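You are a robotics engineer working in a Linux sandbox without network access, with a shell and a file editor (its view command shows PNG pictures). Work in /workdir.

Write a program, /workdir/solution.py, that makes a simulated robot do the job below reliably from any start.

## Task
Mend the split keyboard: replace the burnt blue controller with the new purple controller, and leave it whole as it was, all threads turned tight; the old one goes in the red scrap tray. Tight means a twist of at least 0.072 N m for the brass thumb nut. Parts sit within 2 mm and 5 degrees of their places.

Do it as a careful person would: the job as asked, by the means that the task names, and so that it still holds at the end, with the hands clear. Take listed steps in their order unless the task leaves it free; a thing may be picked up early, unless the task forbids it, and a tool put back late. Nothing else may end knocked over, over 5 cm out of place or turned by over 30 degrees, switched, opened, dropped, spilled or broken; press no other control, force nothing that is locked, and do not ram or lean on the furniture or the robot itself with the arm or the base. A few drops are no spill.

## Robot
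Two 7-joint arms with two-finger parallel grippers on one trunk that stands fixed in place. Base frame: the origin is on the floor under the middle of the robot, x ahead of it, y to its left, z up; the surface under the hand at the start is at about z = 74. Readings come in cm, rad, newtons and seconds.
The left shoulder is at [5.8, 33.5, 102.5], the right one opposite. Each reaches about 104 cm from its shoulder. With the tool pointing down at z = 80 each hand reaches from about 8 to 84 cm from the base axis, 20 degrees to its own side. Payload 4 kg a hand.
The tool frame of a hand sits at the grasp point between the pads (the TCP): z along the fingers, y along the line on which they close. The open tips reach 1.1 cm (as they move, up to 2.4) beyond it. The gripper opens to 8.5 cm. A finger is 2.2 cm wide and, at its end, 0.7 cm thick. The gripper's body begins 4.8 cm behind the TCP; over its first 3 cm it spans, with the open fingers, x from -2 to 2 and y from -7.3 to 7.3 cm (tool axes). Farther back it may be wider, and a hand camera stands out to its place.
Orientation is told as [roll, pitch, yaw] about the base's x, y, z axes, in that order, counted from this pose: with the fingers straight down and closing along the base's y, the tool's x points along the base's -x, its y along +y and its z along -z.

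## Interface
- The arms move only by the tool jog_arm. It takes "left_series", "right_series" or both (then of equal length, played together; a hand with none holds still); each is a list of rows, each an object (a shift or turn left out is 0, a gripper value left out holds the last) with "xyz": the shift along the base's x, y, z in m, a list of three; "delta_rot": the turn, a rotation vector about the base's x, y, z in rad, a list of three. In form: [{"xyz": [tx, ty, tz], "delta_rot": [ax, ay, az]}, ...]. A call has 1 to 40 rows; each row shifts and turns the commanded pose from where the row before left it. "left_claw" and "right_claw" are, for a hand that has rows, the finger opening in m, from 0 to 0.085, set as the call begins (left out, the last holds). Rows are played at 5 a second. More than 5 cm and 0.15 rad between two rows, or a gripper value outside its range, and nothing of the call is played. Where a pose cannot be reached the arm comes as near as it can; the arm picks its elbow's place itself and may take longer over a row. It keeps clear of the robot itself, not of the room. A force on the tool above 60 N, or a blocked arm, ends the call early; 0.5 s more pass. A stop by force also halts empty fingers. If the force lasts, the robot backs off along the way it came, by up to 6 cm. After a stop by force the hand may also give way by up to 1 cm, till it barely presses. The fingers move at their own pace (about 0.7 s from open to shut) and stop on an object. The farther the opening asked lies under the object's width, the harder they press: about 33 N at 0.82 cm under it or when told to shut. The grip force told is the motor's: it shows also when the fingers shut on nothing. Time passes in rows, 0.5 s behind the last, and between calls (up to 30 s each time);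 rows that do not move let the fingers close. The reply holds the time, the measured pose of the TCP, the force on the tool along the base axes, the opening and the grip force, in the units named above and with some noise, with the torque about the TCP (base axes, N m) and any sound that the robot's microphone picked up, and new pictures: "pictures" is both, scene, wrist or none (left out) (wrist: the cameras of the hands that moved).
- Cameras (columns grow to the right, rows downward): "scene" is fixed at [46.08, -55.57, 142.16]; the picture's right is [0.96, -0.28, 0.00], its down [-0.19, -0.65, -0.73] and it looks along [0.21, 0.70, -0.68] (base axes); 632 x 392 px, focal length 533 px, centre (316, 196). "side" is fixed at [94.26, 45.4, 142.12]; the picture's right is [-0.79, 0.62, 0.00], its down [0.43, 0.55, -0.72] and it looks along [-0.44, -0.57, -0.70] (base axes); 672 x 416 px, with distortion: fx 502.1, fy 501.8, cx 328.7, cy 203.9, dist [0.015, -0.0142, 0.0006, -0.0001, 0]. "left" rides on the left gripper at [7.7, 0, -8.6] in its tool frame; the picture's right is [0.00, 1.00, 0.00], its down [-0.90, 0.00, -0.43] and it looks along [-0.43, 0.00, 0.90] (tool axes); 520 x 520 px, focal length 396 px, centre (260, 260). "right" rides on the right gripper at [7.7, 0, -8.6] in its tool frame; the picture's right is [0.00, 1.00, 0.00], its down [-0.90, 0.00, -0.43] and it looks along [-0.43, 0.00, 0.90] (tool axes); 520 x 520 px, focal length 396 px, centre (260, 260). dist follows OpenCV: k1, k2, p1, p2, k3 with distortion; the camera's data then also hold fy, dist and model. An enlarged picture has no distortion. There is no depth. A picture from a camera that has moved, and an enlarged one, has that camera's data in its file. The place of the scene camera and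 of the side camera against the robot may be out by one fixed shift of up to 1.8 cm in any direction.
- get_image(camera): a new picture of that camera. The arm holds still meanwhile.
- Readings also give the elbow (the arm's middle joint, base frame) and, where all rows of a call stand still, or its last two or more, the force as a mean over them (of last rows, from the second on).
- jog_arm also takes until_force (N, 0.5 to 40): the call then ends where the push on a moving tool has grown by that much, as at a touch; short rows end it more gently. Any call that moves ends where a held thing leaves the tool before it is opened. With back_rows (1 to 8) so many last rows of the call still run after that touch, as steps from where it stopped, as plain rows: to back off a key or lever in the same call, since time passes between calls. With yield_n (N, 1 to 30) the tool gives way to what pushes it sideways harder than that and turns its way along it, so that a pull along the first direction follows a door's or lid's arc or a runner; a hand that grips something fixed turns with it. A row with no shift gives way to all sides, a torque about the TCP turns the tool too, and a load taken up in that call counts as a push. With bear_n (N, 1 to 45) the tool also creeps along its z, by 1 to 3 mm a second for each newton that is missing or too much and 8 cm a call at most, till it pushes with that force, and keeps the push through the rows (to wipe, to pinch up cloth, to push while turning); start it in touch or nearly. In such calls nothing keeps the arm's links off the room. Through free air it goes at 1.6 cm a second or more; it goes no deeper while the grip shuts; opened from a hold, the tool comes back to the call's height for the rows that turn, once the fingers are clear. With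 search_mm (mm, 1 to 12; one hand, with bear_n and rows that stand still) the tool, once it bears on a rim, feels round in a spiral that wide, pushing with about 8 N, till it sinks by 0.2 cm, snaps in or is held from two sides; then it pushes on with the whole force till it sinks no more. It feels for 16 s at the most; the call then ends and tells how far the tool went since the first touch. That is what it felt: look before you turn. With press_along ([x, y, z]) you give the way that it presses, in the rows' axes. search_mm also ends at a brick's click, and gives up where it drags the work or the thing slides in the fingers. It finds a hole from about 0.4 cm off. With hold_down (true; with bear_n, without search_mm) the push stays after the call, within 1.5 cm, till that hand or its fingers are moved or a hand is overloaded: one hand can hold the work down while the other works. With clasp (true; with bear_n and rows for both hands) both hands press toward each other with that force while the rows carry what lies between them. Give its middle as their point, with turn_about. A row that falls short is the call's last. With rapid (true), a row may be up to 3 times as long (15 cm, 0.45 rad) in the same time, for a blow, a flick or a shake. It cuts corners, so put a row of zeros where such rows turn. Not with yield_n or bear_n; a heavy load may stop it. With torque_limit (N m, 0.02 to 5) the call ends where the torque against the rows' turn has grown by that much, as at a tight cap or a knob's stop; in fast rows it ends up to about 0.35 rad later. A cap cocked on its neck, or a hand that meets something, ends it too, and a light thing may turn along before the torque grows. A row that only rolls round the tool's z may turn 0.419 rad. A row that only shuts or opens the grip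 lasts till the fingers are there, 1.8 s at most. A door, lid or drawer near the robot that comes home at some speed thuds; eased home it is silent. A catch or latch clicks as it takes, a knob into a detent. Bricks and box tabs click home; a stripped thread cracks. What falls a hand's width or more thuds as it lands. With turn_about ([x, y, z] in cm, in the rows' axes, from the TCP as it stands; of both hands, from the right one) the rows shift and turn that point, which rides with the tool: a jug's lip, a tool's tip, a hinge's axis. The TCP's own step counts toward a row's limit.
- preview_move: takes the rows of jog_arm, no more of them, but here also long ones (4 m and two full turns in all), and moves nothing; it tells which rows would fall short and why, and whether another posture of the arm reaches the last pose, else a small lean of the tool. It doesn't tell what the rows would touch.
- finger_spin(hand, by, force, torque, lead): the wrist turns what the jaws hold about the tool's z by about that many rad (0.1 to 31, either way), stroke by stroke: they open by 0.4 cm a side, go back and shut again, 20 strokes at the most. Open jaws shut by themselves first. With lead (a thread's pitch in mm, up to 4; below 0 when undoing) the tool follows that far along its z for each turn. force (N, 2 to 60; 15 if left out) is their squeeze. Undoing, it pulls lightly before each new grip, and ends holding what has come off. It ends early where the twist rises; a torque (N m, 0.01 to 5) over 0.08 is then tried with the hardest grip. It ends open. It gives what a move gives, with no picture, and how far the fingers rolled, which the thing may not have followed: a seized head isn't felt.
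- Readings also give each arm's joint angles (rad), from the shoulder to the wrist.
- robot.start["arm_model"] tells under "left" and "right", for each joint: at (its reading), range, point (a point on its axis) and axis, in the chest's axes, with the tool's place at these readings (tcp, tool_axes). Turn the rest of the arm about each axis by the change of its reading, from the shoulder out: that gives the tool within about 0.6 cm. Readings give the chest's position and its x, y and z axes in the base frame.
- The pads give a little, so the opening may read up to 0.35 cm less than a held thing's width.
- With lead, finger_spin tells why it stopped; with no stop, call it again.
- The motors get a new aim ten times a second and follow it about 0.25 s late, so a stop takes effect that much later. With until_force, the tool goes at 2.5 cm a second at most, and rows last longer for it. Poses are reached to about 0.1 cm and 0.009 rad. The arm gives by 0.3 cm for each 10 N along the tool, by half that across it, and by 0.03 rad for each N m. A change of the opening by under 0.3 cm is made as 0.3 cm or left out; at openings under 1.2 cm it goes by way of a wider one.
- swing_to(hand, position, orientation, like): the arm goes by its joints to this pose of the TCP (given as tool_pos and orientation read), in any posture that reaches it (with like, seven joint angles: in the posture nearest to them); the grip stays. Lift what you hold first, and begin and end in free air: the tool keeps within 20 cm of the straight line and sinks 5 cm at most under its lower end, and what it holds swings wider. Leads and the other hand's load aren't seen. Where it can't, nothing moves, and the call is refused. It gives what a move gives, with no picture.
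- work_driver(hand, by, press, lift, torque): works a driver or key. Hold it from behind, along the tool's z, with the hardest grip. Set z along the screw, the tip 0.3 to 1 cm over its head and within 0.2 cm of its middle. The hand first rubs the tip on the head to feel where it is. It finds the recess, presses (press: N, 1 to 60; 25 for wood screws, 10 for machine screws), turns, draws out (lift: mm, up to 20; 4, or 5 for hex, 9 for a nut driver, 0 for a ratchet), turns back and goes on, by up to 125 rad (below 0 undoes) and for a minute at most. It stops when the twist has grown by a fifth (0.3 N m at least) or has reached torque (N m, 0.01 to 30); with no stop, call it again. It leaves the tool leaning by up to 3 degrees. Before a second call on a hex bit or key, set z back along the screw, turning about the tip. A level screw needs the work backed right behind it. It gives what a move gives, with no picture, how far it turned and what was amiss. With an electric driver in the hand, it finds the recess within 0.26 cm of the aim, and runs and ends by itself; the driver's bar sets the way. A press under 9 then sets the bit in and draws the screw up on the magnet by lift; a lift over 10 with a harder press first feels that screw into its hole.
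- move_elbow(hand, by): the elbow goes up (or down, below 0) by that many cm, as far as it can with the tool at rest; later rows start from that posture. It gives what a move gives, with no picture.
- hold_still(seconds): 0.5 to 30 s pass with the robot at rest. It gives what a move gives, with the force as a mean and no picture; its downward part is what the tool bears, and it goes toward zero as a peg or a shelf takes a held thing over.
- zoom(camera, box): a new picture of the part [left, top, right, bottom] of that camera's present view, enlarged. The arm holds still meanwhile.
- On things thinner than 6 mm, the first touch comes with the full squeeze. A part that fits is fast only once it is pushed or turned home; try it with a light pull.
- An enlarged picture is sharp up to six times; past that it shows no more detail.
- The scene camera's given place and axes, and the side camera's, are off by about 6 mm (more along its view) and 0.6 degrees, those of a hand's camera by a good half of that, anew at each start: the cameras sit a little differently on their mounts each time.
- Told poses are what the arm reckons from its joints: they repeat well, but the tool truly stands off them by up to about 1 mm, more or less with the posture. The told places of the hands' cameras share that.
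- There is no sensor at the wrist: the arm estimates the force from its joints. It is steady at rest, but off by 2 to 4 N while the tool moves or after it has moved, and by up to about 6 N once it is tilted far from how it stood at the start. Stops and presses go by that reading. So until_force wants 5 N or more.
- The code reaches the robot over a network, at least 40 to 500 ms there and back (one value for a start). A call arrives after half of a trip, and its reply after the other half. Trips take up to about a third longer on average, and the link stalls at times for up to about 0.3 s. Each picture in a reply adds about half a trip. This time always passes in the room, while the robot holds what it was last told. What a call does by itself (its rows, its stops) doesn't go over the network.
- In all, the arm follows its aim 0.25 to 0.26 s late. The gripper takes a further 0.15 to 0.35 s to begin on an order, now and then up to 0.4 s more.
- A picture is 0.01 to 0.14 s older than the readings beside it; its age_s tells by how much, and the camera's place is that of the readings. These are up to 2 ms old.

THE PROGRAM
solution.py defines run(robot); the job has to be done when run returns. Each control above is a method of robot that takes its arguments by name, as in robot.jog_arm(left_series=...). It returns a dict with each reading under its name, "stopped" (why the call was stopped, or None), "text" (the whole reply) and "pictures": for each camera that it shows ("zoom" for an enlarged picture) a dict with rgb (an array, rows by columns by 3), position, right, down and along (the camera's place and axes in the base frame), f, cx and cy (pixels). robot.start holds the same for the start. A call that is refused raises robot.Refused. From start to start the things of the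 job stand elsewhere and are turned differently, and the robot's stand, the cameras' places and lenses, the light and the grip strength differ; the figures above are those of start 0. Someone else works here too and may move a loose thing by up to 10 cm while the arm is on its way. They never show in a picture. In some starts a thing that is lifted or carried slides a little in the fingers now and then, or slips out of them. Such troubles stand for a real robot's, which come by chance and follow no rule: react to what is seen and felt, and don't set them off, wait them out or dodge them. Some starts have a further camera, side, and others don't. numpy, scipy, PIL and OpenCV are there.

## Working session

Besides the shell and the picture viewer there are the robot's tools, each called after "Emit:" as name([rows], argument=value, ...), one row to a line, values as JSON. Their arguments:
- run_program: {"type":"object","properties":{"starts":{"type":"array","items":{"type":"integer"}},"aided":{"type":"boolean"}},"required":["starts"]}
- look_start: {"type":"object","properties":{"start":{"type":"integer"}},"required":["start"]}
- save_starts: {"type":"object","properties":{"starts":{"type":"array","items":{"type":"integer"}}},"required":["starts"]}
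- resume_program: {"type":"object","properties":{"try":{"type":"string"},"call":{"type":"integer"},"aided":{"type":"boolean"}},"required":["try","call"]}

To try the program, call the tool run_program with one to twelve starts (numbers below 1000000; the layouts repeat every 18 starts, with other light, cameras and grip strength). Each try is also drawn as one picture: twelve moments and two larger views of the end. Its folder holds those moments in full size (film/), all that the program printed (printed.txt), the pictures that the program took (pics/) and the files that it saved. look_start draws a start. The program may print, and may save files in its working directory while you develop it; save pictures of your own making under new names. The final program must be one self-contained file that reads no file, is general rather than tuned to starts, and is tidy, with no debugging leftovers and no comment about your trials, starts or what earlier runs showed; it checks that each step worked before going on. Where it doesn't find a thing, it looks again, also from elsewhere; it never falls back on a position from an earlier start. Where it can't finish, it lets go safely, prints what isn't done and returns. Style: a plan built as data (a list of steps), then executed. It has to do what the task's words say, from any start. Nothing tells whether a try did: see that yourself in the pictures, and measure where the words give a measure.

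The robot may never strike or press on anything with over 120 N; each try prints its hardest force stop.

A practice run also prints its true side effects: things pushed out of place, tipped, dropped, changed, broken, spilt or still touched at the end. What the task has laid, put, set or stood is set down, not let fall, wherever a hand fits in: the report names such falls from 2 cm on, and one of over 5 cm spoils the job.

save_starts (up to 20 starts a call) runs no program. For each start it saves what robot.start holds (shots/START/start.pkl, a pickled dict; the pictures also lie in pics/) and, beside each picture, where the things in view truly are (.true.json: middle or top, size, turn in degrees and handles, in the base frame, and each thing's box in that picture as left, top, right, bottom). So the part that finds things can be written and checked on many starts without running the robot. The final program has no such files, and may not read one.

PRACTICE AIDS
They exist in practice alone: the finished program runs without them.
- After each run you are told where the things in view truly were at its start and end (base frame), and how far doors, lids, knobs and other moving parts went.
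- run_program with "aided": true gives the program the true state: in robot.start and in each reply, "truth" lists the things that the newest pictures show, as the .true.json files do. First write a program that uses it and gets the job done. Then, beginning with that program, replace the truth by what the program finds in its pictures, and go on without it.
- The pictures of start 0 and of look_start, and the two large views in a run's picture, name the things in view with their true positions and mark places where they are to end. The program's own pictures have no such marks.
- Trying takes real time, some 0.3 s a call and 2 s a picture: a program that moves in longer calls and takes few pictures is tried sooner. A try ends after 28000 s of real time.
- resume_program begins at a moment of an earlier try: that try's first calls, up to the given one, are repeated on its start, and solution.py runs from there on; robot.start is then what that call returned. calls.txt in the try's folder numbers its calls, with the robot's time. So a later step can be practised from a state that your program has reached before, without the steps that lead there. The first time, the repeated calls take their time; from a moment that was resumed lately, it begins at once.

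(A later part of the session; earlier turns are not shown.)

```bash
cd /workdir && cat dev/src/a_geometry.py dev/src/b_vision.py
```

```text
import itertools
from dataclasses import dataclass

import cv2
import numpy as np
from scipy.optimize import least_squares
from scipy.spatial.transform import Rotation

# ---------------------------------------------------------------- poses (4 x 4, cm and rad)


def pose(x=0.0, y=0.0, z=0.0, roll=0.0, pitch=0.0, yaw=0.0):
    frame = np.eye(4)
    frame[:3, :3] = Rotation.from_euler("xyz", [roll, pitch, yaw]).as_matrix()
    frame[:3, 3] = x, y, z
    return frame


def steps_to_poses(steps):
    """Turns rows of (shift, rotation vector) into poses."""
    steps = np.array(steps, float)
    frames = np.tile(np.eye(4), steps.shape[:-1] + (1, 1))
    frames[..., :3, :3] = Rotation.from_rotvec(steps[..., 3:]).as_matrix()
    frames[..., :3, 3] = steps[..., :3]
    return frames


def step_between(start, end):
    """The (shift, rotation vector) that leads from one pose to another, in the first one's axes."""
    change = inverse(start) @ end
    return np.r_[change[:3, 3], Rotation.from_matrix(change[:3, :3]).as_rotvec()]


def mean_pose(frames):
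    return frames[0] @ steps_to_poses(np.mean([step_between(frames[0], frame) for frame in frames], axis=0))


def inverse(frame):
    return np.linalg.inv(frame)


def carry_points(frame, points):
    return np.asarray(points, float) @ frame[..., :3, :3].swapaxes(-1, -2) + frame[..., None, :3, 3]


def shifted(frame, x=0.0, y=0.0, z=0.0):
    return pose(x, y, z) @ frame


def at_height(frame, z):
    return shifted(frame, z=z - frame[2, 3])


def heading(frame):
    return float(np.arctan2(-frame[0, 1], frame[1, 1]))


def wrapped(angle, period=2 * np.pi):
    return (angle + period / 2) % period - period / 2


def apart(first, second):
    return float(np.linalg.norm(first[:2, 3] - second[:2, 3]))


# ---------------------------------------------------------------- pictures

# Hue from, hue to (degrees in the plane of log R/G and log B/G), least saturation, least brightness.
COLOURS = {
    "red": (-16, 14, 0.45, 35),
    "orange": (-58, -25, 0.5, 50),
    "brass": (-90, -62, 0.45, 45),
    "beige": (-80, -40, 0.085, 100),
    "green": (165, 225, 0.15, 50),
    "purple": (42, 88, 0.3, 35),
    "blue": (98, 155, 0.3, 35),
}


class View:
    """A picture taken at a hand pose by the camera on its `mount`; `gains` undo the colour cast."""

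    def __init__(self, picture, hand, mount, gains):
        self.hand, self.frame = hand, hand @ mount
        self.focal = picture["f"]
        self.centre = np.array([picture["cx"], picture["cy"]]) - 0.5
        self.rgb = cv2.GaussianBlur(np.float32(picture["rgb"] * gains), (0, 0), 1.0) + 4

    def project(self, points):
        local = (points - self.frame[:3, 3]) @ self.frame[:3, :3]
        return local[..., :2] / np.maximum(local[..., 2:], 1.0) * self.focal + self.centre

    def on_level(self, pixels, z):
        """Where the rays through these pixels meet the height z."""
        pixels = np.atleast_2d(pixels)
        rays = np.c_[(pixels - self.centre) / self.focal, np.ones(len(pixels))] @ self.frame[:3, :3].T
        return self.frame[:3, 3] + rays * ((z - self.frame[2, 3]) / rays[:, 2:])

    def shows(self, pixels, margin=3):
        return np.all((pixels >= margin) & (pixels < np.array(self.rgb.shape[1::-1]) - margin), axis=-1)

    def scale_at(self, point):
        """Pixels to a centimetre."""
        return self.focal / max((point - self.frame[:3, 3]) @ self.frame[:3, 2], 1.0)

    def mask(self, colour):
        low, high, vivid, bright = COLOURS[colour]
        logs = np.log(self.rgb)
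        red, blue = logs[..., 0] - logs[..., 1], logs[..., 2] - logs[..., 1]
        hue, saturation = np.degrees(np.arctan2(blue, red)), np.hypot(red, blue)
        return ((hue - low) % 360 < high - low) & (saturation > vivid) & (self.rgb.max(axis=2) > bright)

    def from_above(self, image, frame, half_x, half_y, cell):
        """Resamples an image of this view on the xy plane of a pose: rows along x, columns along y."""
        x, y = np.meshgrid(spaced(half_x, cell), spaced(half_y, cell), indexing="ij")
        pixels = self.project(carry_points(frame, np.dstack([x, y, 0 * x])))
        return cv2.remap(np.float32(image), np.float32(pixels), None, cv2.INTER_LINEAR)


def camera_pose(picture):
    frame = pose(*picture["position"])
    axes = np.array([picture["right"], picture["down"], picture["along"]], float).T
    frame[:3, :3] = Rotation.from_matrix(axes).as_matrix()
    return frame


def spaced(half, step):
    count = int(round(half / step))
    return np.arange(-count, count + 1) * step


# ---------------------------------------------------------------- edge models and their fit
# An edge sample is a row of: place (3), direction (3), tone (3), wall (1). Seen from above, the
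# tone (weights on R, G, B) is stronger to the left of the direction. Where the wall below an edge
# faces the camera, the outline runs along the wall's foot.


def samples(points, directions, tone, wall):
    count = len(points)
    return np.c_[points, np.broadcast_to(directions, (count, 3)), np.tile(tone, (count, 1)), np.full(count, wall)]


def line(start, end, tone, wall=0.0, pitch=0.1):
    span = np.subtract(end, start, dtype=float)
    length = np.linalg.norm(span)
    count = max(2, int(length / pitch))
    return samples(start + np.outer((np.arange(count) + 0.5) / count, span), span / length, tone, wall)


def rectangle(x0, x1, half_y, z, tone, wall=0.0, corner=0.06, pitch=0.1):
    x, y = (x0 + corner, x1 - corner), half_y - corner
    sides = [((x[0], -half_y), (x[1], -half_y)), ((x1, -y), (x1, y)),
             ((x[1], half_y), (x[0], half_y)), ((x0, y), (x0, -y))]
    return np.vstack([line((*start, z), (*end, z), tone, wall, pitch) for start, end in sides])


def circles(centres, radius, tone, wall=0.0, count=8):
    angles = (np.arange(count) + 0.5) * 2 * np.pi / count
    spokes = np.c_[np.cos(angles), np.sin(angles), np.zeros(count)]
    return np.vstack([samples(centre + radius * spokes, np.cross([0, 0, 1], spokes), tone, wall)
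                      for centre in np.array(centres, float)])


def outline(model, frame, view):
    """The samples' places in the model's axes, their pixels, and the pixel direction toward the tone."""
    eye = carry_points(inverse(frame), view.frame[None, :3, 3])
    faces_eye = np.sum((eye - model[:, :3]) * np.cross(model[:, 3:6], [0, 0, 1]), axis=-1) > 0
    places = model[:, :3] - (faces_eye * model[:, 9])[..., None] * [0, 0, 1]
    pixels = view.project(carry_points(frame, places))
    along = view.project(carry_points(frame, places + 0.01 * model[:, 3:6])) - pixels
    return places, pixels, along[..., ::-1] * [1, -1] / np.linalg.norm(along, axis=-1, keepdims=True)


def best_candidate(model, views, frames, blur):
    """Of many poses, the one whose edges lie best on those of the pictures, blurred by `blur` cm."""
    model = model[np.linspace(0, len(model) - 1, min(len(model), 160)).astype(int)]
    scores = np.zeros(len(frames))
    for view in views:
        sigma = max(1.0, blur * view.scale_at(frames[0, :3, 3]))
        logs = cv2.GaussianBlur(np.log(view.rgb), (0, 0), sigma)
        slopes = np.stack([np.gradient(logs, axis=1), np.gradient(logs, axis=0)], axis=2) * sigma
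        for first in range(0, len(frames), 500):
            _, pixels, inward = outline(model, frames[first:first + 500], view)
            shown = view.shows(pixels)
            column, row = np.moveaxis(np.rint(pixels * shown[..., None]).astype(int), -1, 0)
            rise = np.einsum("mnac,mna,nc->mn", slopes[row, column], inward, model[:, 6:9])
            scores[first:first + 500] += np.mean(np.tanh(rise / 0.1) * shown, axis=1)
    return frames[np.argmax(scores)]


def match_edges(model, frame, view, reach):
    """Looks for each sample's edge within `reach` pixels; gives the places, and their edges as lines."""
    places, pixels, inward = outline(model, frame, view)
    offsets = np.arange(-reach - 2.0, reach + 3.0)
    across = np.float32(pixels[:, None] + offsets[:, None] * inward[:, None])
    strips = cv2.remap(view.rgb, across, None, cv2.INTER_LINEAR, borderMode=cv2.BORDER_REPLICATE)
    slopes = (strips[:, 2:] - strips[:, :-2]) / strips.mean(axis=1, keepdims=True)
    rise = np.einsum("nsc,nc->ns", slopes, model[:, 6:9])
    peak = np.argmax(rise[:, 1:-1] * np.exp(-0.5 * (offsets[2:-2] / reach) ** 2), axis=1) + 1
    before, top, after = (rise[np.arange(len(rise)), peak + side] for side in (-1, 0, 1))
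    offset = offsets[peak + 1] + np.clip(0.5 * (before - after) / np.minimum(before - 2 * top + after, -1e-6), -1, 1)
    found = (top > 0.05) & view.shows(pixels) & (np.abs(offset) < reach)
    return places[found], inward[found], (np.sum(pixels * inward, axis=1) + offset)[found]


def edge_errors(matches, frame, view):
    places, inward, levels = matches
    return np.sum(view.project(carry_points(frame, places)) * inward, axis=-1) - levels


def refine(model, views, frame, prior, spread):
    """Draws a pose onto the edges, held to `prior` within `spread`; gives it and the share of edges met."""
    spread = np.maximum(spread, 1e-4)
    probes = steps_to_poses(np.vstack([np.zeros(6), 1e-4 * np.eye(6)]))
    for reach in (10, 10, 8, 8, 6, 5, 4, 3, 3, 3):
        matches = [match_edges(model, frame, view, reach) for view in views]
        for _ in range(3):
            errors = np.hstack([edge_errors(match, frame @ probes, view) for match, view in zip(matches, views)])
            weights = 1 / np.sqrt((1 + (errors[0] / (0.08 * reach ** 2)) ** 2) * max(1.0, errors.shape[1] / 30))
            system = np.vstack([(errors[1:] - errors[0]).T / 1e-4 * weights[:, None], np.diag(1 / spread)])
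            wanted = np.r_[-errors[0] * weights, -step_between(prior, frame) / spread]
            frame = frame @ steps_to_poses(np.linalg.lstsq(system, wanted, rcond=None)[0])
    shown = sum(np.sum(view.shows(outline(model, frame, view)[1])) for view in views)
    return frame, np.sum(np.abs(errors[0]) < 2) / max(shown, 0.3 * len(model))


def fit(model, views, guess, spread, step=0.08):
    """The pose of a model within `spread` (shifts and turns in its own axes) of a guess."""
    spread = np.array(spread, float)
    size = np.abs(model[:, :3]).max(axis=0)
    levers = np.r_[1, 1, 1, size[1], size[0], size[:2].max()]
    axes = [spaced(half, step / lever) if half * lever > step else [0] for half, lever in zip(spread, levers)]
    start = best_candidate(model, views, guess @ steps_to_poses(list(itertools.product(*axes))), step / 2)
    return max((refine(model, views, frame, guess, spread) for frame in (guess, start)), key=lambda found: found[1])
```

```bash
cd /workdir && cat dev/src/c_parts.py
```

```text
# ---------------------------------------------------------------- the things of the job
# The keyboard's axes have their origin on the table, midway between the studs; x runs toward the
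# USB end, y toward the keys. A part's origin is the middle of its top face (of its circuit board).

DARK, PAD, GOLD = (-0.33, -0.33, -0.33), (0, 1, -0.3), (1, 0.3, -0.8)
RED, GREEN, BLUE, PURPLE = (1, -1, 0), (-1, 1, 0), (-1, 0, 1), (0, -1, 1)
BRASS, BORE, ORANGE, BEIGE = (0.7, 0.3, -1), (0.5, -1.2, 0), (1, 0, -1), (2, 0, -2)

PIN_PITCH = 0.254
PIN_PLACES = [((index - 5.5) * PIN_PITCH, y) for index in range(12) for y in (-0.762, 0.762)]
HEADER_ROW = [(index - 1.5) * PIN_PITCH for index in range(4)]
STUDS = [(-3.2, 1.3), (3.2, -1.3)]
KEY_TOP, STUD_TOP, NUT_TOP = 2.03, 4.65, 4.85
THUMB_KEYS = [(-5.5, 2.35), (-4.4, 4.05), (-3.8, 5.85)]
LETTER_KEYS = [(x + row, 4.4 + 1.8 * column) for column, x in enumerate((1.05, 1.25, 1.55, 1.15, 0.65))
               for row in (-1.7, 0, 1.7)]


def moved(model, frame):
    return np.c_[carry_points(frame, model[:, :3]), model[:, 3:6] @ frame[:3, :3].T, model[:, 6:]]


def keyboard_edges():
    key = rectangle(-0.8, 0.8, 0.8, KEY_TOP, ORANGE, 0.3, corner=0.2, pitch=0.3)
    return np.vstack([moved(key, pose(x, y)) for x, y in THUMB_KEYS]
                     + [line((-1.45, 3.55, KEY_TOP), (3.55, 3.55, KEY_TOP), DARK, 0.5, 0.3)]
                     + [line((x - 2.5, y + 0.7, KEY_TOP), (x - 2.5, y - 0.7, KEY_TOP), DARK, 0.5, 0.3)
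                        for x, y in LETTER_KEYS[1::3]])


def nut_edges():
    return np.vstack([circles([(0, 0, 0)], 0.2, BORE, count=24), circles([(0, 0, 0)], 0.778, BRASS, 0.79, 67)])


def guard_edges():
    return np.vstack([rectangle(-3.9, 3.9, 1.9, 0, GREEN, corner=0.5, pitch=0.2),
                      circles([(x, y, 0) for x, y in STUDS], -0.25, GREEN, count=16)])


def display_edges():
    return np.vstack([rectangle(-1.9, 1.9, 0.7, 0, RED, 0.12), rectangle(-1.3, 1.7, 0.62, 0.25, GREEN, 0.25)])


def held_display_edges():
    """What shows between the fingers: the pins, both ends, and the rear part of the sides."""
    x = -1.632
    pins = [line(start, end, GOLD, pitch=0.03) for y in HEADER_ROW for start, end in (
        ((x, y - 0.032, -0.78), (x, y - 0.032, -0.66)), ((x, y + 0.032, -0.66), (x, y + 0.032, -0.78)),
        ((x, y + 0.02, -0.79), (x, y - 0.02, -0.79)))]
    return np.vstack(pins + [
        line((-1.9, 0.6, -0.12), (-1.9, -0.6, -0.12), RED, pitch=0.06),
        line((-1.3, 0.55, 0.25), (-1.3, -0.55, 0.25), GREEN, pitch=0.06),
        line((1.7, -0.55, 0.25), (1.7, 0.55, 0.25), DARK, pitch=0.04),
        line((1.2, -0.7, 0), (1.85, -0.7, 0), RED, pitch=0.04), line((1.85, 0.7, 0), (1.2, 0.7, 0), RED, pitch=0.04)])


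def controller_edges(tone, burnt=False):
    pads = [(x, y, 0) for x, y in PIN_PLACES if not burnt or not -1.2 < x < 0.6]
    chip = [] if burnt else [rectangle(-0.75, -0.05, 0.35, 0.1, (0, 0, -1), 0.1)]
    return np.vstack([circles(pads, 0.093, PAD), rectangle(-1.65, 1.65, 0.9, 0, tone, 0.16, corner=0.12)] + chip)


@dataclass(frozen=True, eq=False)
class Fixture:
    """A big thing on the table, and the patch of colour that gives it away."""
    name: str
    edges: np.ndarray
    colour: str
    patch: np.ndarray       # the patch's pose in the thing's axes, x along its length
    patch_size: tuple


@dataclass(frozen=True, eq=False)
class Part:
    name: str
    colour: str
    edges: np.ndarray
    held_edges: np.ndarray
    size: tuple             # length, width between the fingers, height of the origin over the foot
    grip_at: tuple          # x of the fingers' middle, depth of the fingertips under the origin
    seat: np.ndarray        # its place in the keyboard's axes
    spot: tuple             # where it waits in the spares tray: x, y, height of what bears it

    @property
    def width(self):
        return self.size[1]

    @property
    def round(self):
        return self.size[0] == self.size[1]


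KEYBOARD = Fixture("keyboard", keyboard_edges(), "orange", pose(-4.62, 4.1, KEY_TOP, yaw=1.12), (5.9, 2.4))
SPARES = Fixture("spares tray", rectangle(-8.5, 8.5, 10.5, 1.2, BEIGE, 1.2, corner=1.2, pitch=0.4),
                 "beige", pose(z=0.8, yaw=np.pi / 2), (21.0, 17.0))
SCRAP = Fixture("scrap tray", rectangle(-4.5, 4.5, 5.5, 2.2, RED, 2.2, corner=1.2, pitch=0.3),
                "red", pose(z=1.5, yaw=np.pi / 2), (11.4, 9.6))
TRAY_FLOOR, RAIL_TOP = 0.4, 1.15

NEAR_NUT, FAR_NUT = (
    Part(name, "brass", nut_edges(), nut_edges(), (1.56, 1.56, 1.1), (0, 0.95), pose(*stud, NUT_TOP), spot)
    for name, stud, spot in zip(("near thumb nut", "far thumb nut"), STUDS,
                                ((4.0, 6.0, TRAY_FLOOR), (4.0, 1.0, TRAY_FLOOR))))
GUARD = Part("guard", "green", guard_edges(), guard_edges(), (7.8, 3.8, 0.3), (0, 0.65),
             pose(z=3.75), (2.45, -6.16, RAIL_TOP))
DISPLAY = Part("display", "red", display_edges(), held_display_edges(), (3.8, 1.4, 0.79), (-0.85, 0.52),
               pose(0.2, 0, 3.05), (-3.6, -1.0, TRAY_FLOOR))
OLD_CONTROLLER, NEW_CONTROLLER = (
    Part(name, colour, edges, edges, (3.3, 1.8, 0.81), (0, 0.45), pose(0.8, 0, 2.12), spot)
    for name, colour, edges, spot in (
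        ("burnt controller", "blue", controller_edges(BLUE, burnt=True), (-3.8, -6.5, TRAY_FLOOR)),
        ("new controller", "purple", controller_edges(PURPLE), (-3.5, 6.0, TRAY_FLOOR))))


def patches(views, colour, frame, half, cell, bridge):
    """Patches of a colour on the level of a pose, within `half` of it: pose (x along it), length, width."""
    seen = np.max([view.from_above(view.mask(colour), frame, half, half, cell) for view in views], axis=0) > 0.5
    reach = 2 * int(bridge / cell / 2) + 1
    seen = cv2.morphologyEx(np.uint8(seen), cv2.MORPH_CLOSE, cv2.getStructuringElement(cv2.MORPH_ELLIPSE, (reach, reach)))
    found = []
    for contour in cv2.findContours(seen, cv2.RETR_EXTERNAL, cv2.CHAIN_APPROX_SIMPLE)[0]:
        corners = (cv2.boxPoints(cv2.minAreaRect(contour))[:, ::-1] - len(seen) // 2) * cell
        short, long = sorted(np.diff(corners[:3], axis=0), key=np.linalg.norm)
        place = frame @ pose(*corners.mean(axis=0), yaw=wrapped(np.arctan2(long[1], long[0]), np.pi))
        found.append((place, np.linalg.norm(long) + cell, np.linalg.norm(short) + cell))
    return found


def recognise(fixture, views, table):
    """A fixture's pose in pictures of the whole table, or None."""
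    found = []
    for place, *size in patches(views, fixture.colour, pose(60, 0, table + fixture.patch[2, 3]), 55, 0.15, 0.6):
        if np.allclose(size, fixture.patch_size, rtol=0.15, atol=0.8):
            guesses = [place @ pose(yaw=turn) @ inverse(fixture.patch) for turn in (0, np.pi)]
            found += [fit(fixture.edges, views, guess, (0.9, 0.9, 0, 0, 0, 0.15), step=0.3) for guess in guesses
                      if fixture is KEYBOARD or abs(heading(guess)) <= np.pi / 2]
    frame, share = max(found, key=lambda result: result[1], default=(None, 0))
    return frame if share > 0.4 else None


class KeyTracker:
    """Follows the keyboard by the letters on its keys, as they looked when its pose was well known."""
    CELL, LETTER, RANGE = 0.03, 0.66, 0.75

    def __init__(self, view, keyboard):
        self.letters = [(key, self.cut(view, keyboard, key, self.LETTER)) for key in THUMB_KEYS[1:] + LETTER_KEYS]

    def cut(self, view, keyboard, key, half):
        return view.from_above(view.rgb[..., 1], keyboard @ pose(*key, KEY_TOP), half, half, self.CELL)

    def shifts(self, view, keyboard):
        for key, letter in self.letters:
            scores = cv2.matchTemplate(self.cut(view, keyboard, key, self.LETTER + self.RANGE), letter,
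                                       cv2.TM_CCOEFF_NORMED)
            row, column = np.add(np.unravel_index(np.argmax(scores[1:-1, 1:-1]), np.subtract(scores.shape, 2)), 1)
            if scores[row, column] > 0.85 and letter.min() > 0:
                fine = [0.5 * (before - after) / min(before - 2 * top + after, -1e-6) for before, top, after in
                        (scores[row - 1:row + 2, column], scores[row, column - 1:column + 2])]
                yield (*key, *((np.add((row, column), fine) - len(scores) // 2) * self.CELL))

    def follow(self, view, keyboard):
        """The keyboard's pose now, or None if it is not near the pose given."""
        for _ in range(3):
            shifts = np.array(list(self.shifts(view, keyboard)))
            if len(shifts) < 4:
                return None
            x, y, dx, dy = shifts.T
            result = least_squares(lambda p: np.r_[p[0] - p[2] * y - dx, p[1] + p[2] * x - dy], np.zeros(3),
                                   loss="soft_l1", f_scale=0.01)
            keyboard = keyboard @ pose(*result.x[:2], yaw=result.x[2])
        return keyboard if np.sum(np.hypot(*result.fun.reshape(2, -1)) < 0.04) >= 4 else None
```

```bash
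cd /workdir && cat dev/src/d_hand.py
```

```text
# ---------------------------------------------------------------- the hand and its camera


class Trouble(Exception):
    """A step did not work as it should; it may be tried again."""


def fingertip_reach(gap):
    return float(np.interp(gap, (1.8, 3.0, 3.8, 5.0, 8.5), (2.4, 2.36, 2.27, 2.08, 1.07)))


class Hand:
    """An arm. Its pose lies midway between the pads: z away from the fingertips, y along the closing line."""
    OPEN, ROW_TURN, ROW_ROLL, MOST_YAW = 8.5, 0.14, 0.41, 1.1

    def __init__(self, robot, side):
        self.robot, self.side, self.reply = robot, side, robot.start
        self.wrist_zero = self.reading("joint angles")[-1] - heading(self.pose)
        self.anchor()

    def reading(self, name):
        return self.reply[f"{self.side}_{name}"]

    @property
    def pose(self):
        return pose(*self.reading("tool_pos"), *self.reading("orientation"))

    def holds(self, width):
        return abs(self.reading("finger_gap") - width) < 0.25 and self.reading("grip_force") > 5

    def anchor(self):
        """Takes the measured pose for the commanded one; the yaw counts whole turns of the wrist."""
        self.aim = self.pose
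        wrist = self.reading("joint angles")[-1] - self.wrist_zero
        self.yaw = wrist + wrapped(heading(self.aim) - wrist)

    def between(self, start, goal, pace):
        """Poses a row apart on the straight way to a goal, turning the way that the wrist has room for."""
        turn = wrapped(heading(goal) - heading(start))
        if abs(turn) > 0.2:
            turn = self.MOST_YAW - (self.MOST_YAW - heading(goal)) % (2 * np.pi) - self.yaw
        lean = step_between(pose(yaw=turn) @ start, goal)[3:]
        shift = goal[:3, 3] - start[:3, 3]
        count = int(np.ceil(max(1, np.linalg.norm(shift) / pace, (abs(turn) + np.linalg.norm(lean)) / self.ROW_TURN)))
        parts = np.arange(1, count + 1) / count
        frames = np.array([pose(yaw=turn * part) @ start @ steps_to_poses([0, 0, 0, *lean * part]) for part in parts])
        frames[:, :3, 3] = start[:3, 3] + np.outer(parts, shift)
        return list(frames)

    def rows(self, frames):
        tools = np.array([self.aim] + frames)
        turns = Rotation.from_matrix(tools[1:, :3, :3] @ tools[:-1, :3, :3].swapaxes(1, 2)).as_rotvec()
        return [{"xyz": (shift / 100).tolist(), "delta_rot": turn.tolist()}
                for shift, turn in zip(np.diff(tools[:, :3, 3], axis=0), turns)]

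    def play(self, frames, claw=None, **options):
        """Runs through poses, a row each; gives the reason for a stop, or None."""
        if claw is not None:
            options[f"{self.side}_claw"] = claw / 100
        for first in range(0, len(frames), 40):
            batch = frames[first:first + 40]
            self.reply = self.robot.jog_arm(**{f"{self.side}_series": self.rows(batch)}, **options)
            self.yaw += np.sum(wrapped(np.diff([heading(frame) for frame in [self.aim] + batch])))
            self.aim = batch[-1]
            if self.reply["stopped"]:
                break
        miss = step_between(self.aim, self.pose)
        fell_short = np.linalg.norm(miss[:3]) > 0.25 or np.linalg.norm(miss[3:]) > 0.04
        if self.reply["stopped"] or fell_short and np.linalg.norm(self.reading("contact_force")) < 9:
            self.anchor()
        return self.reply["stopped"]

    def follow(self, frames, claw=None):
        stopped = self.play(frames + frames[-1:], claw)
        if stopped:
            raise Trouble(f"the move was stopped: {stopped}")

    def move(self, goal, pace=3.0, claw=None):
        self.follow(self.between(self.aim, goal, pace), claw)

    def lift(self, by, pace=1.0):
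        self.move(shifted(self.aim, z=by), pace)

    def set_claw(self, claw):
        self.follow([self.aim] * 4, claw)

    def settle(self, goal):
        """Comes down to a pose in short steps, and learns from them how far the arm stands off its aim."""
        for count, height in enumerate((0.6, 0.4, 0.2, 0.0), 1):
            self.move(shifted(goal, z=height), pace=1.0)
            self.aim = self.aim @ steps_to_poses(step_between(self.aim, self.pose) / count)
        if np.abs(step_between(self.pose, goal)[:3]).max() > 0.2:
            raise Trouble("the hand does not get to its place")

    def push(self, goal, force=6, pace=0.08):
        """Goes toward a pose until the push has grown by `force`; tells whether it has."""
        stopped = self.play(self.between(self.aim, goal, pace), until_force=force)
        if stopped and "force" not in stopped:
            raise Trouble(f"the move was stopped: {stopped}")
        return bool(stopped)

    def lower(self, by, force=6, pace=0.08):
        return self.push(shifted(self.aim, z=-by), force, pace)

    def press_till_snap(self):
        """Presses down, harder each time, until something snaps in; tells whether it did."""
        for force in (24, 31, 38):
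            start = self.aim
            touched = self.lower(0.085 * force, force, pace=0.1)
            snapped = "snap" in self.reply["text"]
            if not touched:
                self.move(start, pace=0.5)
            if snapped:
                return True
        return False

    def roll(self, angle, claw):
        """Sets the fingers, then rolls the wrist alone."""
        count = max(1, int(np.ceil(abs(angle) / self.ROW_ROLL)))
        self.follow([self.aim] * 4 + [self.aim @ pose(yaw=angle * (row + 1) / count) for row in range(count)], claw)

    def spin(self, **arguments):
        self.reply = self.robot.finger_spin(hand=self.side, **arguments)
        self.anchor()
        return self.reply["stopped"] or ""

    def reaches(self, *goals):
        frames = [self.aim]
        for goal in goals:
            frames += self.between(frames[-1], goal, 30.0)[2::3] + [goal]
        return self.robot.preview_move(**{f"{self.side}_series": self.rows(frames[1:])})


class Camera:
    """A hand's camera. Its told pose is steadier than the hand's, so a view takes the hand's pose from it."""

    def __init__(self, robot, hand):
        self.robot, self.hand = robot, hand
        self.lens = robot.start["pictures"][hand.side]
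        self.mount = self.told_mount = inverse(hand.pose) @ camera_pose(self.lens)
        self.offset, self.gains = np.eye(4), np.ones(3)

    def balance(self, views):
        """Takes the table, which fills most of these views, for grey."""
        grey = np.median(np.vstack([view.rgb[:300].reshape(-1, 3) for view in views]), axis=0)
        self.gains = self.gains * grey.mean() / grey
        for view in views:
            view.rgb *= grey.mean() / grey

    def view(self, picture):
        return View(picture, self.offset @ camera_pose(picture) @ inverse(self.told_mount), self.mount, self.gains)

    def wide(self):
        return self.view(self.robot.get_image(camera=self.hand.side)["pictures"][self.hand.side])

    def zoom(self, target, half):
        """An enlarged picture of what lies within `half` cm of a pose."""
        local = (inverse(self.hand.pose @ self.mount) @ target)[:3, 3]
        scale, size = self.lens["f"] / max(local[2], 1.0), min(self.lens["rgb"].shape[:2])
        reach = int(np.clip(half * scale, size / 12, size / 2))
        column, row = (int(np.clip(middle + scale * offset, reach, size - reach))
                       for middle, offset in zip((self.lens["cx"], self.lens["cy"]), local))
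        box = [column - reach, row - reach, column + reach, row + reach]
        return self.robot.zoom(camera=self.hand.side, box=box)["pictures"]["zoom"]

    def close(self, target, half):
        return self.view(self.zoom(target, half))

    def tie_to_hand(self, shots):
        """Brings the told camera poses in line with the hand's, from (hand pose, picture) at opposite yaws."""
        self.mount = self.told_mount = mean_pose([inverse(hand) @ camera_pose(picture) for hand, picture in shots])
        self.offset = pose(*np.mean([(hand @ self.mount - camera_pose(picture))[:3, 3] for hand, picture in shots], axis=0))

    def calibrate(self, shots, keyboard):
        """Finds the true mount and the keyboard's pose from shots of both nuts; the height is known."""
        self.tie_to_hand(shots)
        views, nuts = [self.view(picture) for _, picture in shots], [pose(*stud, NUT_TOP) for stud in STUDS]
        for reach in (1.0, 0.2):
            marks = []
            for view, nut in itertools.product(views, nuts):
                frame, share = fit(NEAR_NUT.edges, [view], keyboard @ nut, (reach, reach, 0, 0, 0, 0))
                if share > 0.45:
                    marks.append((view, nut, view.project(frame[:3, 3])))
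            if len(marks) < 1.5 * len(views):
                raise Trouble("the thumb nuts don't show clearly")
            keyboard = self.adjust(views, marks, keyboard)
        return keyboard

    def adjust(self, views, marks, keyboard):
        def errors(guess):
            found = []
            for view in views:
                view.frame = view.hand @ self.told_mount @ steps_to_poses(guess[:6])
            for view, nut, pixel in marks:
                point = (keyboard @ pose(*guess[6:8], yaw=guess[8]) @ nut)[:3, 3]
                found += list((view.project(point) - pixel) / view.scale_at(point) / 0.01)
            return np.r_[found, guess[:3] / 0.4, guess[3:6] / 0.008]

        best = least_squares(errors, np.zeros(9), loss="soft_l1").x
        if np.percentile(np.abs(errors(best)[:-6]), 85) > 5:
            raise Trouble("the views of the thumb nuts disagree")
        self.mount = self.told_mount @ steps_to_poses(best[:6])
        return keyboard @ pose(*best[6:8], yaw=best[8])
```

```bash
cd /workdir && cat dev/src/e_job.py
```

```text
# ---------------------------------------------------------------- the job

TABLE_GUESS = 74.0
SHOULDER = np.array([5.8, -33.5])
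LEFT_REST = pose(28, 48, 108)
SURVEY_POINTS = [(48, -28), (48, -4), (45, 17)]
CALIBRATION_POSES = [pose(yaw=yaw) @ pose(*place) for yaw in (0, -3.12)
                     for place in ((0, -2.5, 10.5), (-2, 4, 17), (1, 2.5, 10.5))]
THREAD_PITCH, THREAD_TRAVEL, STROKE, TIGHT = 0.07, 0.42, 5.0, 0.12
STROKE_LEAD = THREAD_PITCH * STROKE / (2 * np.pi)
GOOD_FIT, HOME = 0.5, 0.08


class Job:
    def __init__(self, robot):
        self.robot = robot
        self.hand = Hand(robot, "right")
        self.camera = Camera(robot, self.hand)
        self.table = TABLE_GUESS
        self.fixtures, self.keys, self.surveys = {}, None, 0
        self.mounted = {NEAR_NUT, FAR_NUT, GUARD, DISPLAY, OLD_CONTROLLER}
        self.last_seen = {}                 # loose part: its pose, in the spares tray's axes
        self.held, self.grip = None, None   # the part in the fingers, and its pose in the hand's axes

    @property
    def keyboard(self):
        return self.fixtures[KEYBOARD]

    @property
    def spares(self):
        return self.fixtures[SPARES]

    def over(self, frame, height):
        """An upright hand pose at a height over the table, turned with the pose where the wrist can."""
        yaw = heading(frame)
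        return pose(*frame[:2, 3], self.table + height, yaw=yaw if -1.5 < yaw < 0.1 else 0)

    # ------------------------------------------------------------ getting about

    def clear_height(self, frame):
        """How high the hand has to be there for the fingers and their load to pass over everything."""
        sag, radius = 2.4, 6.0
        if self.held:
            tilt = np.arccos(np.clip((frame @ self.grip)[2, 2], -1, 1))
            radius = self.held.size[0] / 2 + 1.5
            sag = max(sag, self.held.size[2] - self.grip[2, 3]) + np.sin(min(tilt, 1.5)) * self.held.size[0] / 2
        to_studs = min(apart(frame, self.keyboard @ pose(*stud)) for stud in STUDS) if self.fixtures else 0
        return self.table + sag + np.clip(STUD_TOP + 0.8 - 0.5 * (to_studs - radius - 1), 3.0, STUD_TOP + 0.8)

    def travel(self, goal, claw=None):
        """Up, across and down to a hand pose."""
        hand, pace = self.hand, 2.0 if self.held else 4.0

        def raised(frame):
            return at_height(frame, max(frame[2, 3], self.clear_height(frame)))

        start = raised(hand.aim)
        across = [raised(frame) for frame in hand.between(start, raised(goal), pace)]
        hand.follow(hand.between(hand.aim, start, pace / 2) + [start] + across + across[-1:]
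                    + hand.between(across[-1], goal, pace / 2), claw)

    def carry(self, frame):
        """Brings the held part to a pose."""
        self.travel(frame @ inverse(self.grip))
        if apart(self.hand.pose @ self.grip, frame) > 0.3:
            self.hand.settle(frame @ inverse(self.grip))

    # ------------------------------------------------------------ looking

    def survey(self):
        """Finds the keyboard and both trays; each further look is taken from somewhere else."""
        for _ in range(3):
            dx, dy = ((0, 0), (-7, 6), (4, -6))[self.surveys % 3]
            views = []
            for x, y in SURVEY_POINTS:
                self.travel(pose(x + dx, y + dy, self.table + 32), claw=None if self.held else Hand.OPEN)
                views.append(self.camera.wide())
            self.camera.balance(views)
            found = {fixture: recognise(fixture, views, self.table) for fixture in (KEYBOARD, SPARES, SCRAP)}
            missing = [fixture.name for fixture, frame in found.items() if frame is None]
            if not missing:
                self.fixtures = found
                return
            self.surveys += 1
        raise Trouble(f"not found: {', '.join(missing)}")

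    def update(self, fixture):
        """Measures a fixture's pose anew from where the hand is; if it has gone, finds it and starts over."""
        view = self.camera.wide()
        if fixture is KEYBOARD:
            frame = self.keys.follow(view, self.keyboard)
        else:
            frame, share = fit(fixture.edges, [view], self.fixtures[fixture], (0.6, 0.6, 0, 0, 0, 0.03), step=0.2)
            frame = frame if share > 0.35 else None
        if frame is None:
            self.survey()
            raise Trouble(f"the {fixture.name} was not where it had been")
        self.fixtures[fixture] = frame

    def sight(self, part, guess, spread):
        """A part's pose near a guess, seen from where the hand is, or None."""
        view = self.camera.close(guess, part.size[0] / 2 + 1)
        frame, share = fit(part.edges, [view], guess, np.multiply(spread, (1, 1, 1, 1, 1, not part.round)))
        return frame if share > GOOD_FIT else None

    def look_at_seat(self, part):
        """The pose of a part on or just over its seat, or None; its height is where the line of sight passes the seat."""
        self.travel(self.over(self.keyboard @ part.seat, 10.5), claw=max(4.0, part.width + 1.4))
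        self.update(KEYBOARD)
        seat = self.keyboard @ part.seat
        frame = self.sight(part, seat @ pose(z=0.15), (0.15, 0.15, 0.4, 0.02, 0.05, 0.03))
        if frame is None:
            return None
        ray = (frame - self.hand.pose @ self.camera.mount)[:3, 3]
        return shifted(frame, *ray * ((seat - frame)[:2, 3] @ ray[:2]) / (ray[:2] @ ray[:2]))

    def seat_error(self, part, frame):
        """How far a pose is from the part's seat: sideways, upward, in angle."""
        miss = step_between(self.keyboard @ part.seat, frame)
        turn = np.arccos(np.clip(frame[2, 2], -1, 1)) if part.round else np.linalg.norm(miss[3:])
        return np.linalg.norm(miss[:2]), miss[2], turn

    def whereabouts(self, part):
        return self.spares @ self.last_seen.get(part, pose(*part.spot[:2]))

    def note(self, part, frame):
        self.last_seen[part] = inverse(self.spares) @ frame

    def locate(self, part):
        """The pose of a loose part: looks where it was last, then over more and more of the table."""
        last, tried = self.whereabouts(part), []
        lookouts = [pose(last[0, 3] + dx, last[1, 3] - 3, self.table + z) for dx, z in ((0, 11), (-4, 24))] \
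            + [pose(x + dx, y, self.table + 26) for dx in (4, -8) for x, y in SURVEY_POINTS]
        for lookout in lookouts:
            self.travel(lookout, claw=Hand.OPEN)
            level = pose(60, 0, self.table + TRAY_FLOOR + part.size[2])
            found = [place for place, length, width in patches([self.camera.wide()], part.colour, level, 55, 0.08, 0.4)
                     if 0.3 * part.size[0] < length < 1.5 * part.size[0] + 0.5 and width > 0.4]
            for place in sorted(found, key=lambda place: apart(place, last))[:4]:
                if all(apart(place, other) > 1 for other in tried) and self.may_lie_at(part, place):
                    tried.append(place)
                    frame = self.examine(part, place)
                    if frame is not None:
                        self.note(part, frame)
                        return frame
        raise Trouble(f"the {part.name} is not to be found")

    def may_lie_at(self, part, place):
        """Leaves out what lies beyond reach, and the other nut."""
        twins = [other for other in self.last_seen if other.colour == part.colour and other is not part]
        return np.linalg.norm(place[:2, 3] - SHOULDER) < 78 \
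            and all(apart(place, self.whereabouts(twin)) > 1.2 or twin in self.mounted for twin in twins)

    def examine(self, part, place):
        """The pose of the part at a patch of its colour, from two close views, or None."""
        views, half = [], part.size[0] / 2 + 1.8
        for side in (-3, 3):
            self.travel(pose(place[0, 3], place[1, 3] + side, self.table + 11), claw=Hand.OPEN)
            views.append(self.camera.close(place, half))
        masks = [view.mask(part.colour) for view in views]

        def overlap(level):
            first, second = (view.from_above(mask, level, half + 2, half + 2, 0.06) for view, mask in zip(views, masks))
            return np.sum(first * second) / (np.sum(first + second) + 1)

        level = max((at_height(place, self.table + z) for z in np.arange(0.2, 6, 0.08)), key=overlap)
        found = patches(views, part.colour, level, half + 2, 0.04, 0.5)
        if not found:
            return None
        middle = max(found, key=lambda patch: patch[1] * patch[2] / (1 + apart(patch[0], place)))[0]
        turns = (0,) if part.round else (0, np.pi)
        spread = (0.35, 0.35, 0.07, 0, 0, 0 if part.round else 0.1)
        guesses = [fit(part.edges, views, middle @ pose(z=0.3 * part.round, yaw=turn), spread)[0] for turn in turns]
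        free = np.array([0.2, 0.2, 0.4, 0.1, 0.1, 0 if part.round else 0.1])
        frame, share = max((refine(part.edges, views, guess, guess, free) for guess in guesses), key=lambda r: r[1])
        return frame if share > GOOD_FIT else None

    def check_grip(self):
        """Measures how the part sits in the fingers."""
        part = self.held
        if not self.hand.holds(part.width):
            raise Trouble(f"the {part.name} is not in the fingers")
        view = self.camera.close(self.hand.pose @ self.grip, part.size[0] / 2 + 0.8)
        spread = (0.55, 0.12, 0.4, 0.02, 0.2, 0 if part.round else 0.02)
        frame, share = fit(part.held_edges, [view], view.hand @ self.grip, spread)
        if share < GOOD_FIT:
            raise Trouble(f"the {part.name} does not show clearly in the fingers")
        self.grip = inverse(view.hand) @ frame

    # ------------------------------------------------------------ taking and letting go

    @staticmethod
    def usual_grip(part):
        x, depth = part.grip_at
        return pose(-x, 0, depth - fingertip_reach(part.width))

    def reach_for(self, part, frame):
        """Brings the open fingers down on both sides of a part."""
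        goal = frame @ inverse(self.usual_grip(part))
        self.travel(shifted(goal, z=2.0), claw=part.width + 1.15)
        self.hand.settle(shifted(goal, z=1.2))
        if self.hand.push(goal, force=9, pace=0.25) and self.hand.pose[2, 3] > goal[2, 3] + 0.15:
            raise Trouble(f"something is in the way beside the {part.name}")

    def close_on(self, part):
        self.hand.set_claw(part.width - 0.85)
        if not self.hand.holds(part.width):
            raise Trouble(f"the fingers missed the {part.name}")
        self.held, self.grip = part, self.usual_grip(part)

    def let_go(self):
        """Opens the fingers and draws them out upward."""
        part, self.held = self.held, None
        self.note(part, self.hand.pose @ self.grip)
        self.hand.set_claw(part.width + 1.1)
        self.hand.move(self.hand.aim @ pose(z=2.0), pace=0.5)

    def take(self, part):
        """Gets a part into the fingers, from the keyboard or from wherever it lies."""
        if self.held is not part:
            frame = self.look_at_seat(part) if part in self.mounted else None
            if frame is None:
                self.mounted.discard(part)
                self.pick_up(part)
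            elif part.round:
                self.unscrew(part, self.seat_error(part, frame)[1])
            else:
                self.pull_off(part)
        self.check_grip()

    def pick_up(self, part):
        frame = self.locate(part)
        if part is GUARD and abs(heading(frame)) > np.pi / 2:
            frame = frame @ pose(yaw=np.pi)
        self.reach_for(part, pose(*frame[:3, 3], yaw=0 if part.round else heading(frame)))
        self.close_on(part)
        self.hand.lift(1.2, pace=0.3)

    def pull_off(self, part):
        self.reach_for(part, self.keyboard @ part.seat)
        self.close_on(part)
        self.hand.lift(1.5, pace=0.1)
        self.mounted.discard(part)

    def set_down(self, frame):
        """Lowers the held part from just over a pose until it is borne."""
        self.hand.move(shifted(frame, z=0.5) @ inverse(self.grip), pace=0.7)
        if not self.hand.lower(1.4, pace=0.1):
            raise Trouble(f"nothing bears the {self.held.name} there")
        self.let_go()

    # ------------------------------------------------------------ threads

    def on_stud(self, nut, rise):
        return pose(*(self.keyboard @ nut.seat)[:3, 3]) @ pose(z=rise)

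    def strokes(self, nut, travel):
        """Runs a nut up (or down) its thread by at most `travel`, in long turns of the wrist."""
        ends = (-STROKE, 0.0) if travel > 0 else (0.0, -STROKE)
        for _ in range(int(abs(travel) / STROKE_LEAD)):
            self.hand.roll(ends[0] - self.hand.yaw, claw=nut.width + 0.9)
            self.hand.roll(ends[1] - self.hand.yaw, claw=nut.width - 0.6)
            if not self.hand.holds(nut.width):
                raise Trouble(f"the fingers missed the {nut.name}")
        self.hand.roll(-self.hand.yaw, claw=nut.width + 0.9)

    def unscrew(self, nut, rise):
        self.reach_for(nut, self.on_stud(nut, THREAD_TRAVEL / 2))
        self.strokes(nut, max(0.0, THREAD_TRAVEL - max(0.0, rise - 0.05)))
        self.hand.lift(THREAD_TRAVEL / 2)
        for _ in range(4):
            if "come off" in self.hand.spin(by=-20, lead=-10 * THREAD_PITCH):
                self.close_on(nut)
                self.hand.lift(1.2, pace=0.2)
                self.mounted.discard(nut)
                return
        raise Trouble(f"the {nut.name} does not come off")

    def start_thread(self, nut):
        """Gives the held nut its first turn on the stud, about its own axis."""
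        axis = pose(*(self.hand.aim @ self.grip)[:3, 3])
        turns = np.linspace(0, -STROKE - self.hand.yaw, 41)[1:]
        self.hand.follow([axis @ pose(z=turn * STROKE_LEAD / STROKE, yaw=turn) @ inverse(axis) @ self.hand.aim
                          for turn in turns])

    def screw_down(self, nut, rise):
        self.reach_for(nut, self.on_stud(nut, 0.1))
        self.strokes(nut, min(0.0, 0.04 - rise))
        for _ in range(4):
            if "torque asked" in self.hand.spin(by=20, lead=10 * THREAD_PITCH, torque=TIGHT):
                return
        raise Trouble(f"the {nut.name} does not come tight")

    # ------------------------------------------------------------ mounting

    def offer(self, part, mouth, entered):
        """Lowers the held part onto its seat. It first meets the seat `mouth` over it, and is in at `entered`."""
        self.take(part)
        self.carry(shifted(self.keyboard @ part.seat, z=mouth + 0.45))
        for dx, dy in ((0, 0), (0, 0), (0.05, 0), (-0.05, 0), (0, 0.05), (0, -0.05)):
            self.update(KEYBOARD)
            self.check_grip()
            seat = self.keyboard @ part.seat @ pose(dx, dy)
            self.hand.settle(shifted(seat, z=mouth + 0.2) @ inverse(self.grip))
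            touched = self.hand.push(shifted(seat, z=-0.7) @ inverse(self.grip), force=8)
            rise = self.seat_error(part, self.hand.pose @ self.grip)[1]
            if touched and rise < entered:
                return rise
            self.hand.lift(mouth + 0.45 - rise, pace=0.25)
        raise Trouble(f"the {part.name} does not find its place")

    def rise_of(self, part, most):
        """How far a part stands over its seat. One that is askew, or higher than `most`, counts as loose."""
        frame = self.look_at_seat(part)
        if frame is not None:
            sideways, rise, turn = self.seat_error(part, frame)
            if sideways < 0.15 and -0.25 < rise < most and turn < 0.1:
                return rise
        self.mounted.discard(part)
        self.note(part, self.keyboard @ part.seat)
        raise Trouble(f"the {part.name} is not in its place")

    # ------------------------------------------------------------ the steps of the plan

    def clear_left_arm(self):
        Hand(self.robot, "left").move(LEFT_REST, pace=4.0)

    def calibrate(self):
        """Feels the height of a nut, then sets the camera right by views of both nuts."""
        hand, nut = self.hand, NEAR_NUT
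        self.travel(self.over(self.keyboard, 13), claw=Hand.OPEN)
        keyboard, share = fit(KEYBOARD.edges, [self.camera.wide()], self.keyboard, (1, 1, 0, 0, 0, 0.04), step=0.2)
        if share < GOOD_FIT:
            self.survey()
            raise Trouble("the keyboard was not where it had been")
        self.travel(self.over(keyboard @ nut.seat, NUT_TOP + 3.9), claw=0.0)
        if not hand.lower(2.8, pace=0.1):
            raise Trouble("the fingertips did not meet the nut")
        keyboard = at_height(keyboard, hand.pose[2, 3] - fingertip_reach(0) - NUT_TOP)
        hand.lift(2.0)
        shots = []
        for lookout in CALIBRATION_POSES:
            self.travel(pose(*keyboard[:3, 3]) @ lookout, claw=Hand.OPEN)
            shots.append((hand.pose, self.camera.zoom(keyboard @ pose(z=NUT_TOP), 5.2)))
        self.fixtures[KEYBOARD] = self.camera.calibrate(shots, keyboard)
        self.table = keyboard[2, 3]
        self.fixtures = {fixture: at_height(frame, self.table) for fixture, frame in self.fixtures.items()}
        self.travel(self.over(self.keyboard @ pose(0, 2), 12))
        self.keys = KeyTracker(self.camera.wide(), self.keyboard)

    def lay_aside(self, part):
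        self.take(part)

        def spot():
            x, y, bearing = part.spot
            frame = self.spares @ pose(x, y, bearing + part.size[2])
            return frame if part is GUARD else pose(*frame[:3, 3], yaw=min(0.0, heading(frame)))

        self.carry(shifted(spot(), z=2.6))
        self.update(SPARES)
        self.check_grip()
        self.set_down(spot())
        self.travel(self.over(spot(), 8), claw=part.width + 2)
        if self.sight(part, self.whereabouts(part), (0.4, 0.4, 0.1, 0, 0, 0.1)) is None:
            raise Trouble(f"the {part.name} does not lie where it was put")

    def discard(self, part):
        self.take(part)
        away = self.fixtures[SCRAP][:2, 3] - SHOULDER
        bearing = np.arctan2(away[1], away[0])
        lean = np.clip((np.linalg.norm(away) - 69) / 30, 0, 0.7)

        def spot():
            frame = pose(*self.fixtures[SCRAP][:2, 3], self.table + TRAY_FLOOR, yaw=bearing)
            return frame @ pose(-1.0, 0, part.size[2] + 1.5 * np.sin(lean), pitch=-lean)

        self.carry(shifted(spot(), z=3.0))
        self.update(SCRAP)
        self.check_grip()
        self.set_down(spot())
        self.hand.lift(4.0)
        inside = [place for place, length, _ in patches([self.camera.wide()], part.colour,
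                                                       self.fixtures[SCRAP] @ pose(z=1), 4, 0.06, 0.5) if length > 1]
        if not inside:
            raise Trouble(f"the {part.name} does not show in the scrap tray")

    def plug_in(self, part):
        if part not in self.mounted:
            self.offer(part, mouth=0.35, entered=0.26)
            self.mounted.add(part)
            self.hand.press_till_snap()
            self.let_go()
        if self.rise_of(part, most=0.3) > HOME:
            self.travel(self.keyboard @ part.seat @ pose(part.grip_at[0] - 0.15, 0, fingertip_reach(0) + 1.0), claw=0.0)
            self.hand.lower(1.4)
            self.hand.press_till_snap()
            if self.rise_of(part, most=0.3) > HOME:
                raise Trouble(f"the {part.name} is not home")

    def set_on_studs(self, part):
        if part not in self.mounted:
            self.offer(part, mouth=1.2, entered=0.2)
            self.mounted.add(part)
            self.let_go()
        self.rise_of(part, most=0.25)

    def screw_on(self, nut):
        if nut not in self.mounted:
            self.offer(nut, mouth=0.9, entered=0.7)
            self.start_thread(nut)
            self.mounted.add(nut)
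            self.let_go()
        self.screw_down(nut, self.rise_of(nut, most=0.6))
        if self.rise_of(nut, most=0.6) > 0.15:
            raise Trouble(f"the {nut.name} is tight but not down on the guard")

    def withdraw(self):
        self.travel(pose(45, -20, self.table + 28), claw=Hand.OPEN)

    # ------------------------------------------------------------ after trouble

    def regroup(self):
        """Brings what the job believes in line with the fingers, and gets them free."""
        hand = self.hand
        hand.reply = self.robot.hold_still(seconds=0.5)
        hand.anchor()
        if self.held and not hand.holds(self.held.width):
            self.note(self.held, hand.pose @ self.grip)
            self.held = None
        elif self.held in self.mounted:
            self.let_go()
        if not self.held:
            hand.set_claw(min(Hand.OPEN, hand.reading("finger_gap") + 1.0))
            hand.lift(3.0)

    def give_up(self):
        """Puts down what the fingers hold, and gets clear."""
        if self.held:
            spot = self.spares @ pose(*self.held.spot[:2], self.held.spot[2] + self.held.size[2])
            self.carry(shifted(spot, z=2.6))
            self.set_down(spot)
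        self.withdraw()


# What is to be done, the step that does it, and the parts that it is done with.
PLAN = [
    ("move the left arm aside", Job.clear_left_arm),
    ("find the keyboard and the trays", Job.survey),
    ("calibrate the hand camera", Job.calibrate),
    ("take off the near thumb nut", Job.lay_aside, NEAR_NUT),
    ("take off the far thumb nut", Job.lay_aside, FAR_NUT),
    ("take off the guard", Job.lay_aside, GUARD),
    ("unplug the display", Job.lay_aside, DISPLAY),
    ("put the burnt controller in the scrap tray", Job.discard, OLD_CONTROLLER),
    ("plug in the new controller", Job.plug_in, NEW_CONTROLLER),
    ("plug in the display", Job.plug_in, DISPLAY),
    ("put the guard back", Job.set_on_studs, GUARD),
    ("screw the near thumb nut tight", Job.screw_on, NEAR_NUT),
    ("screw the far thumb nut tight", Job.screw_on, FAR_NUT),
    ("withdraw the hand", Job.withdraw),
]
ATTEMPTS = 5


def attempt(robot, label, action, *arguments):
    try:
        action(*arguments)
    except (Trouble, robot.Refused) as trouble:
        print(f"{label}: {trouble}")
        return False
    return True


def run(robot):
    job = Job(robot)
    for index, (label, step, *parts) in enumerate(PLAN):
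        for _ in range(ATTEMPTS):
            if attempt(robot, label, step, job, *parts):
                break
            attempt(robot, "freeing the hand", job.regroup)
        else:
            attempt(robot, "letting go", job.give_up)
            print("Not done:", "; ".join(label for label, *_ in PLAN[index:]))
            return
    print("The keyboard is mended.")
```

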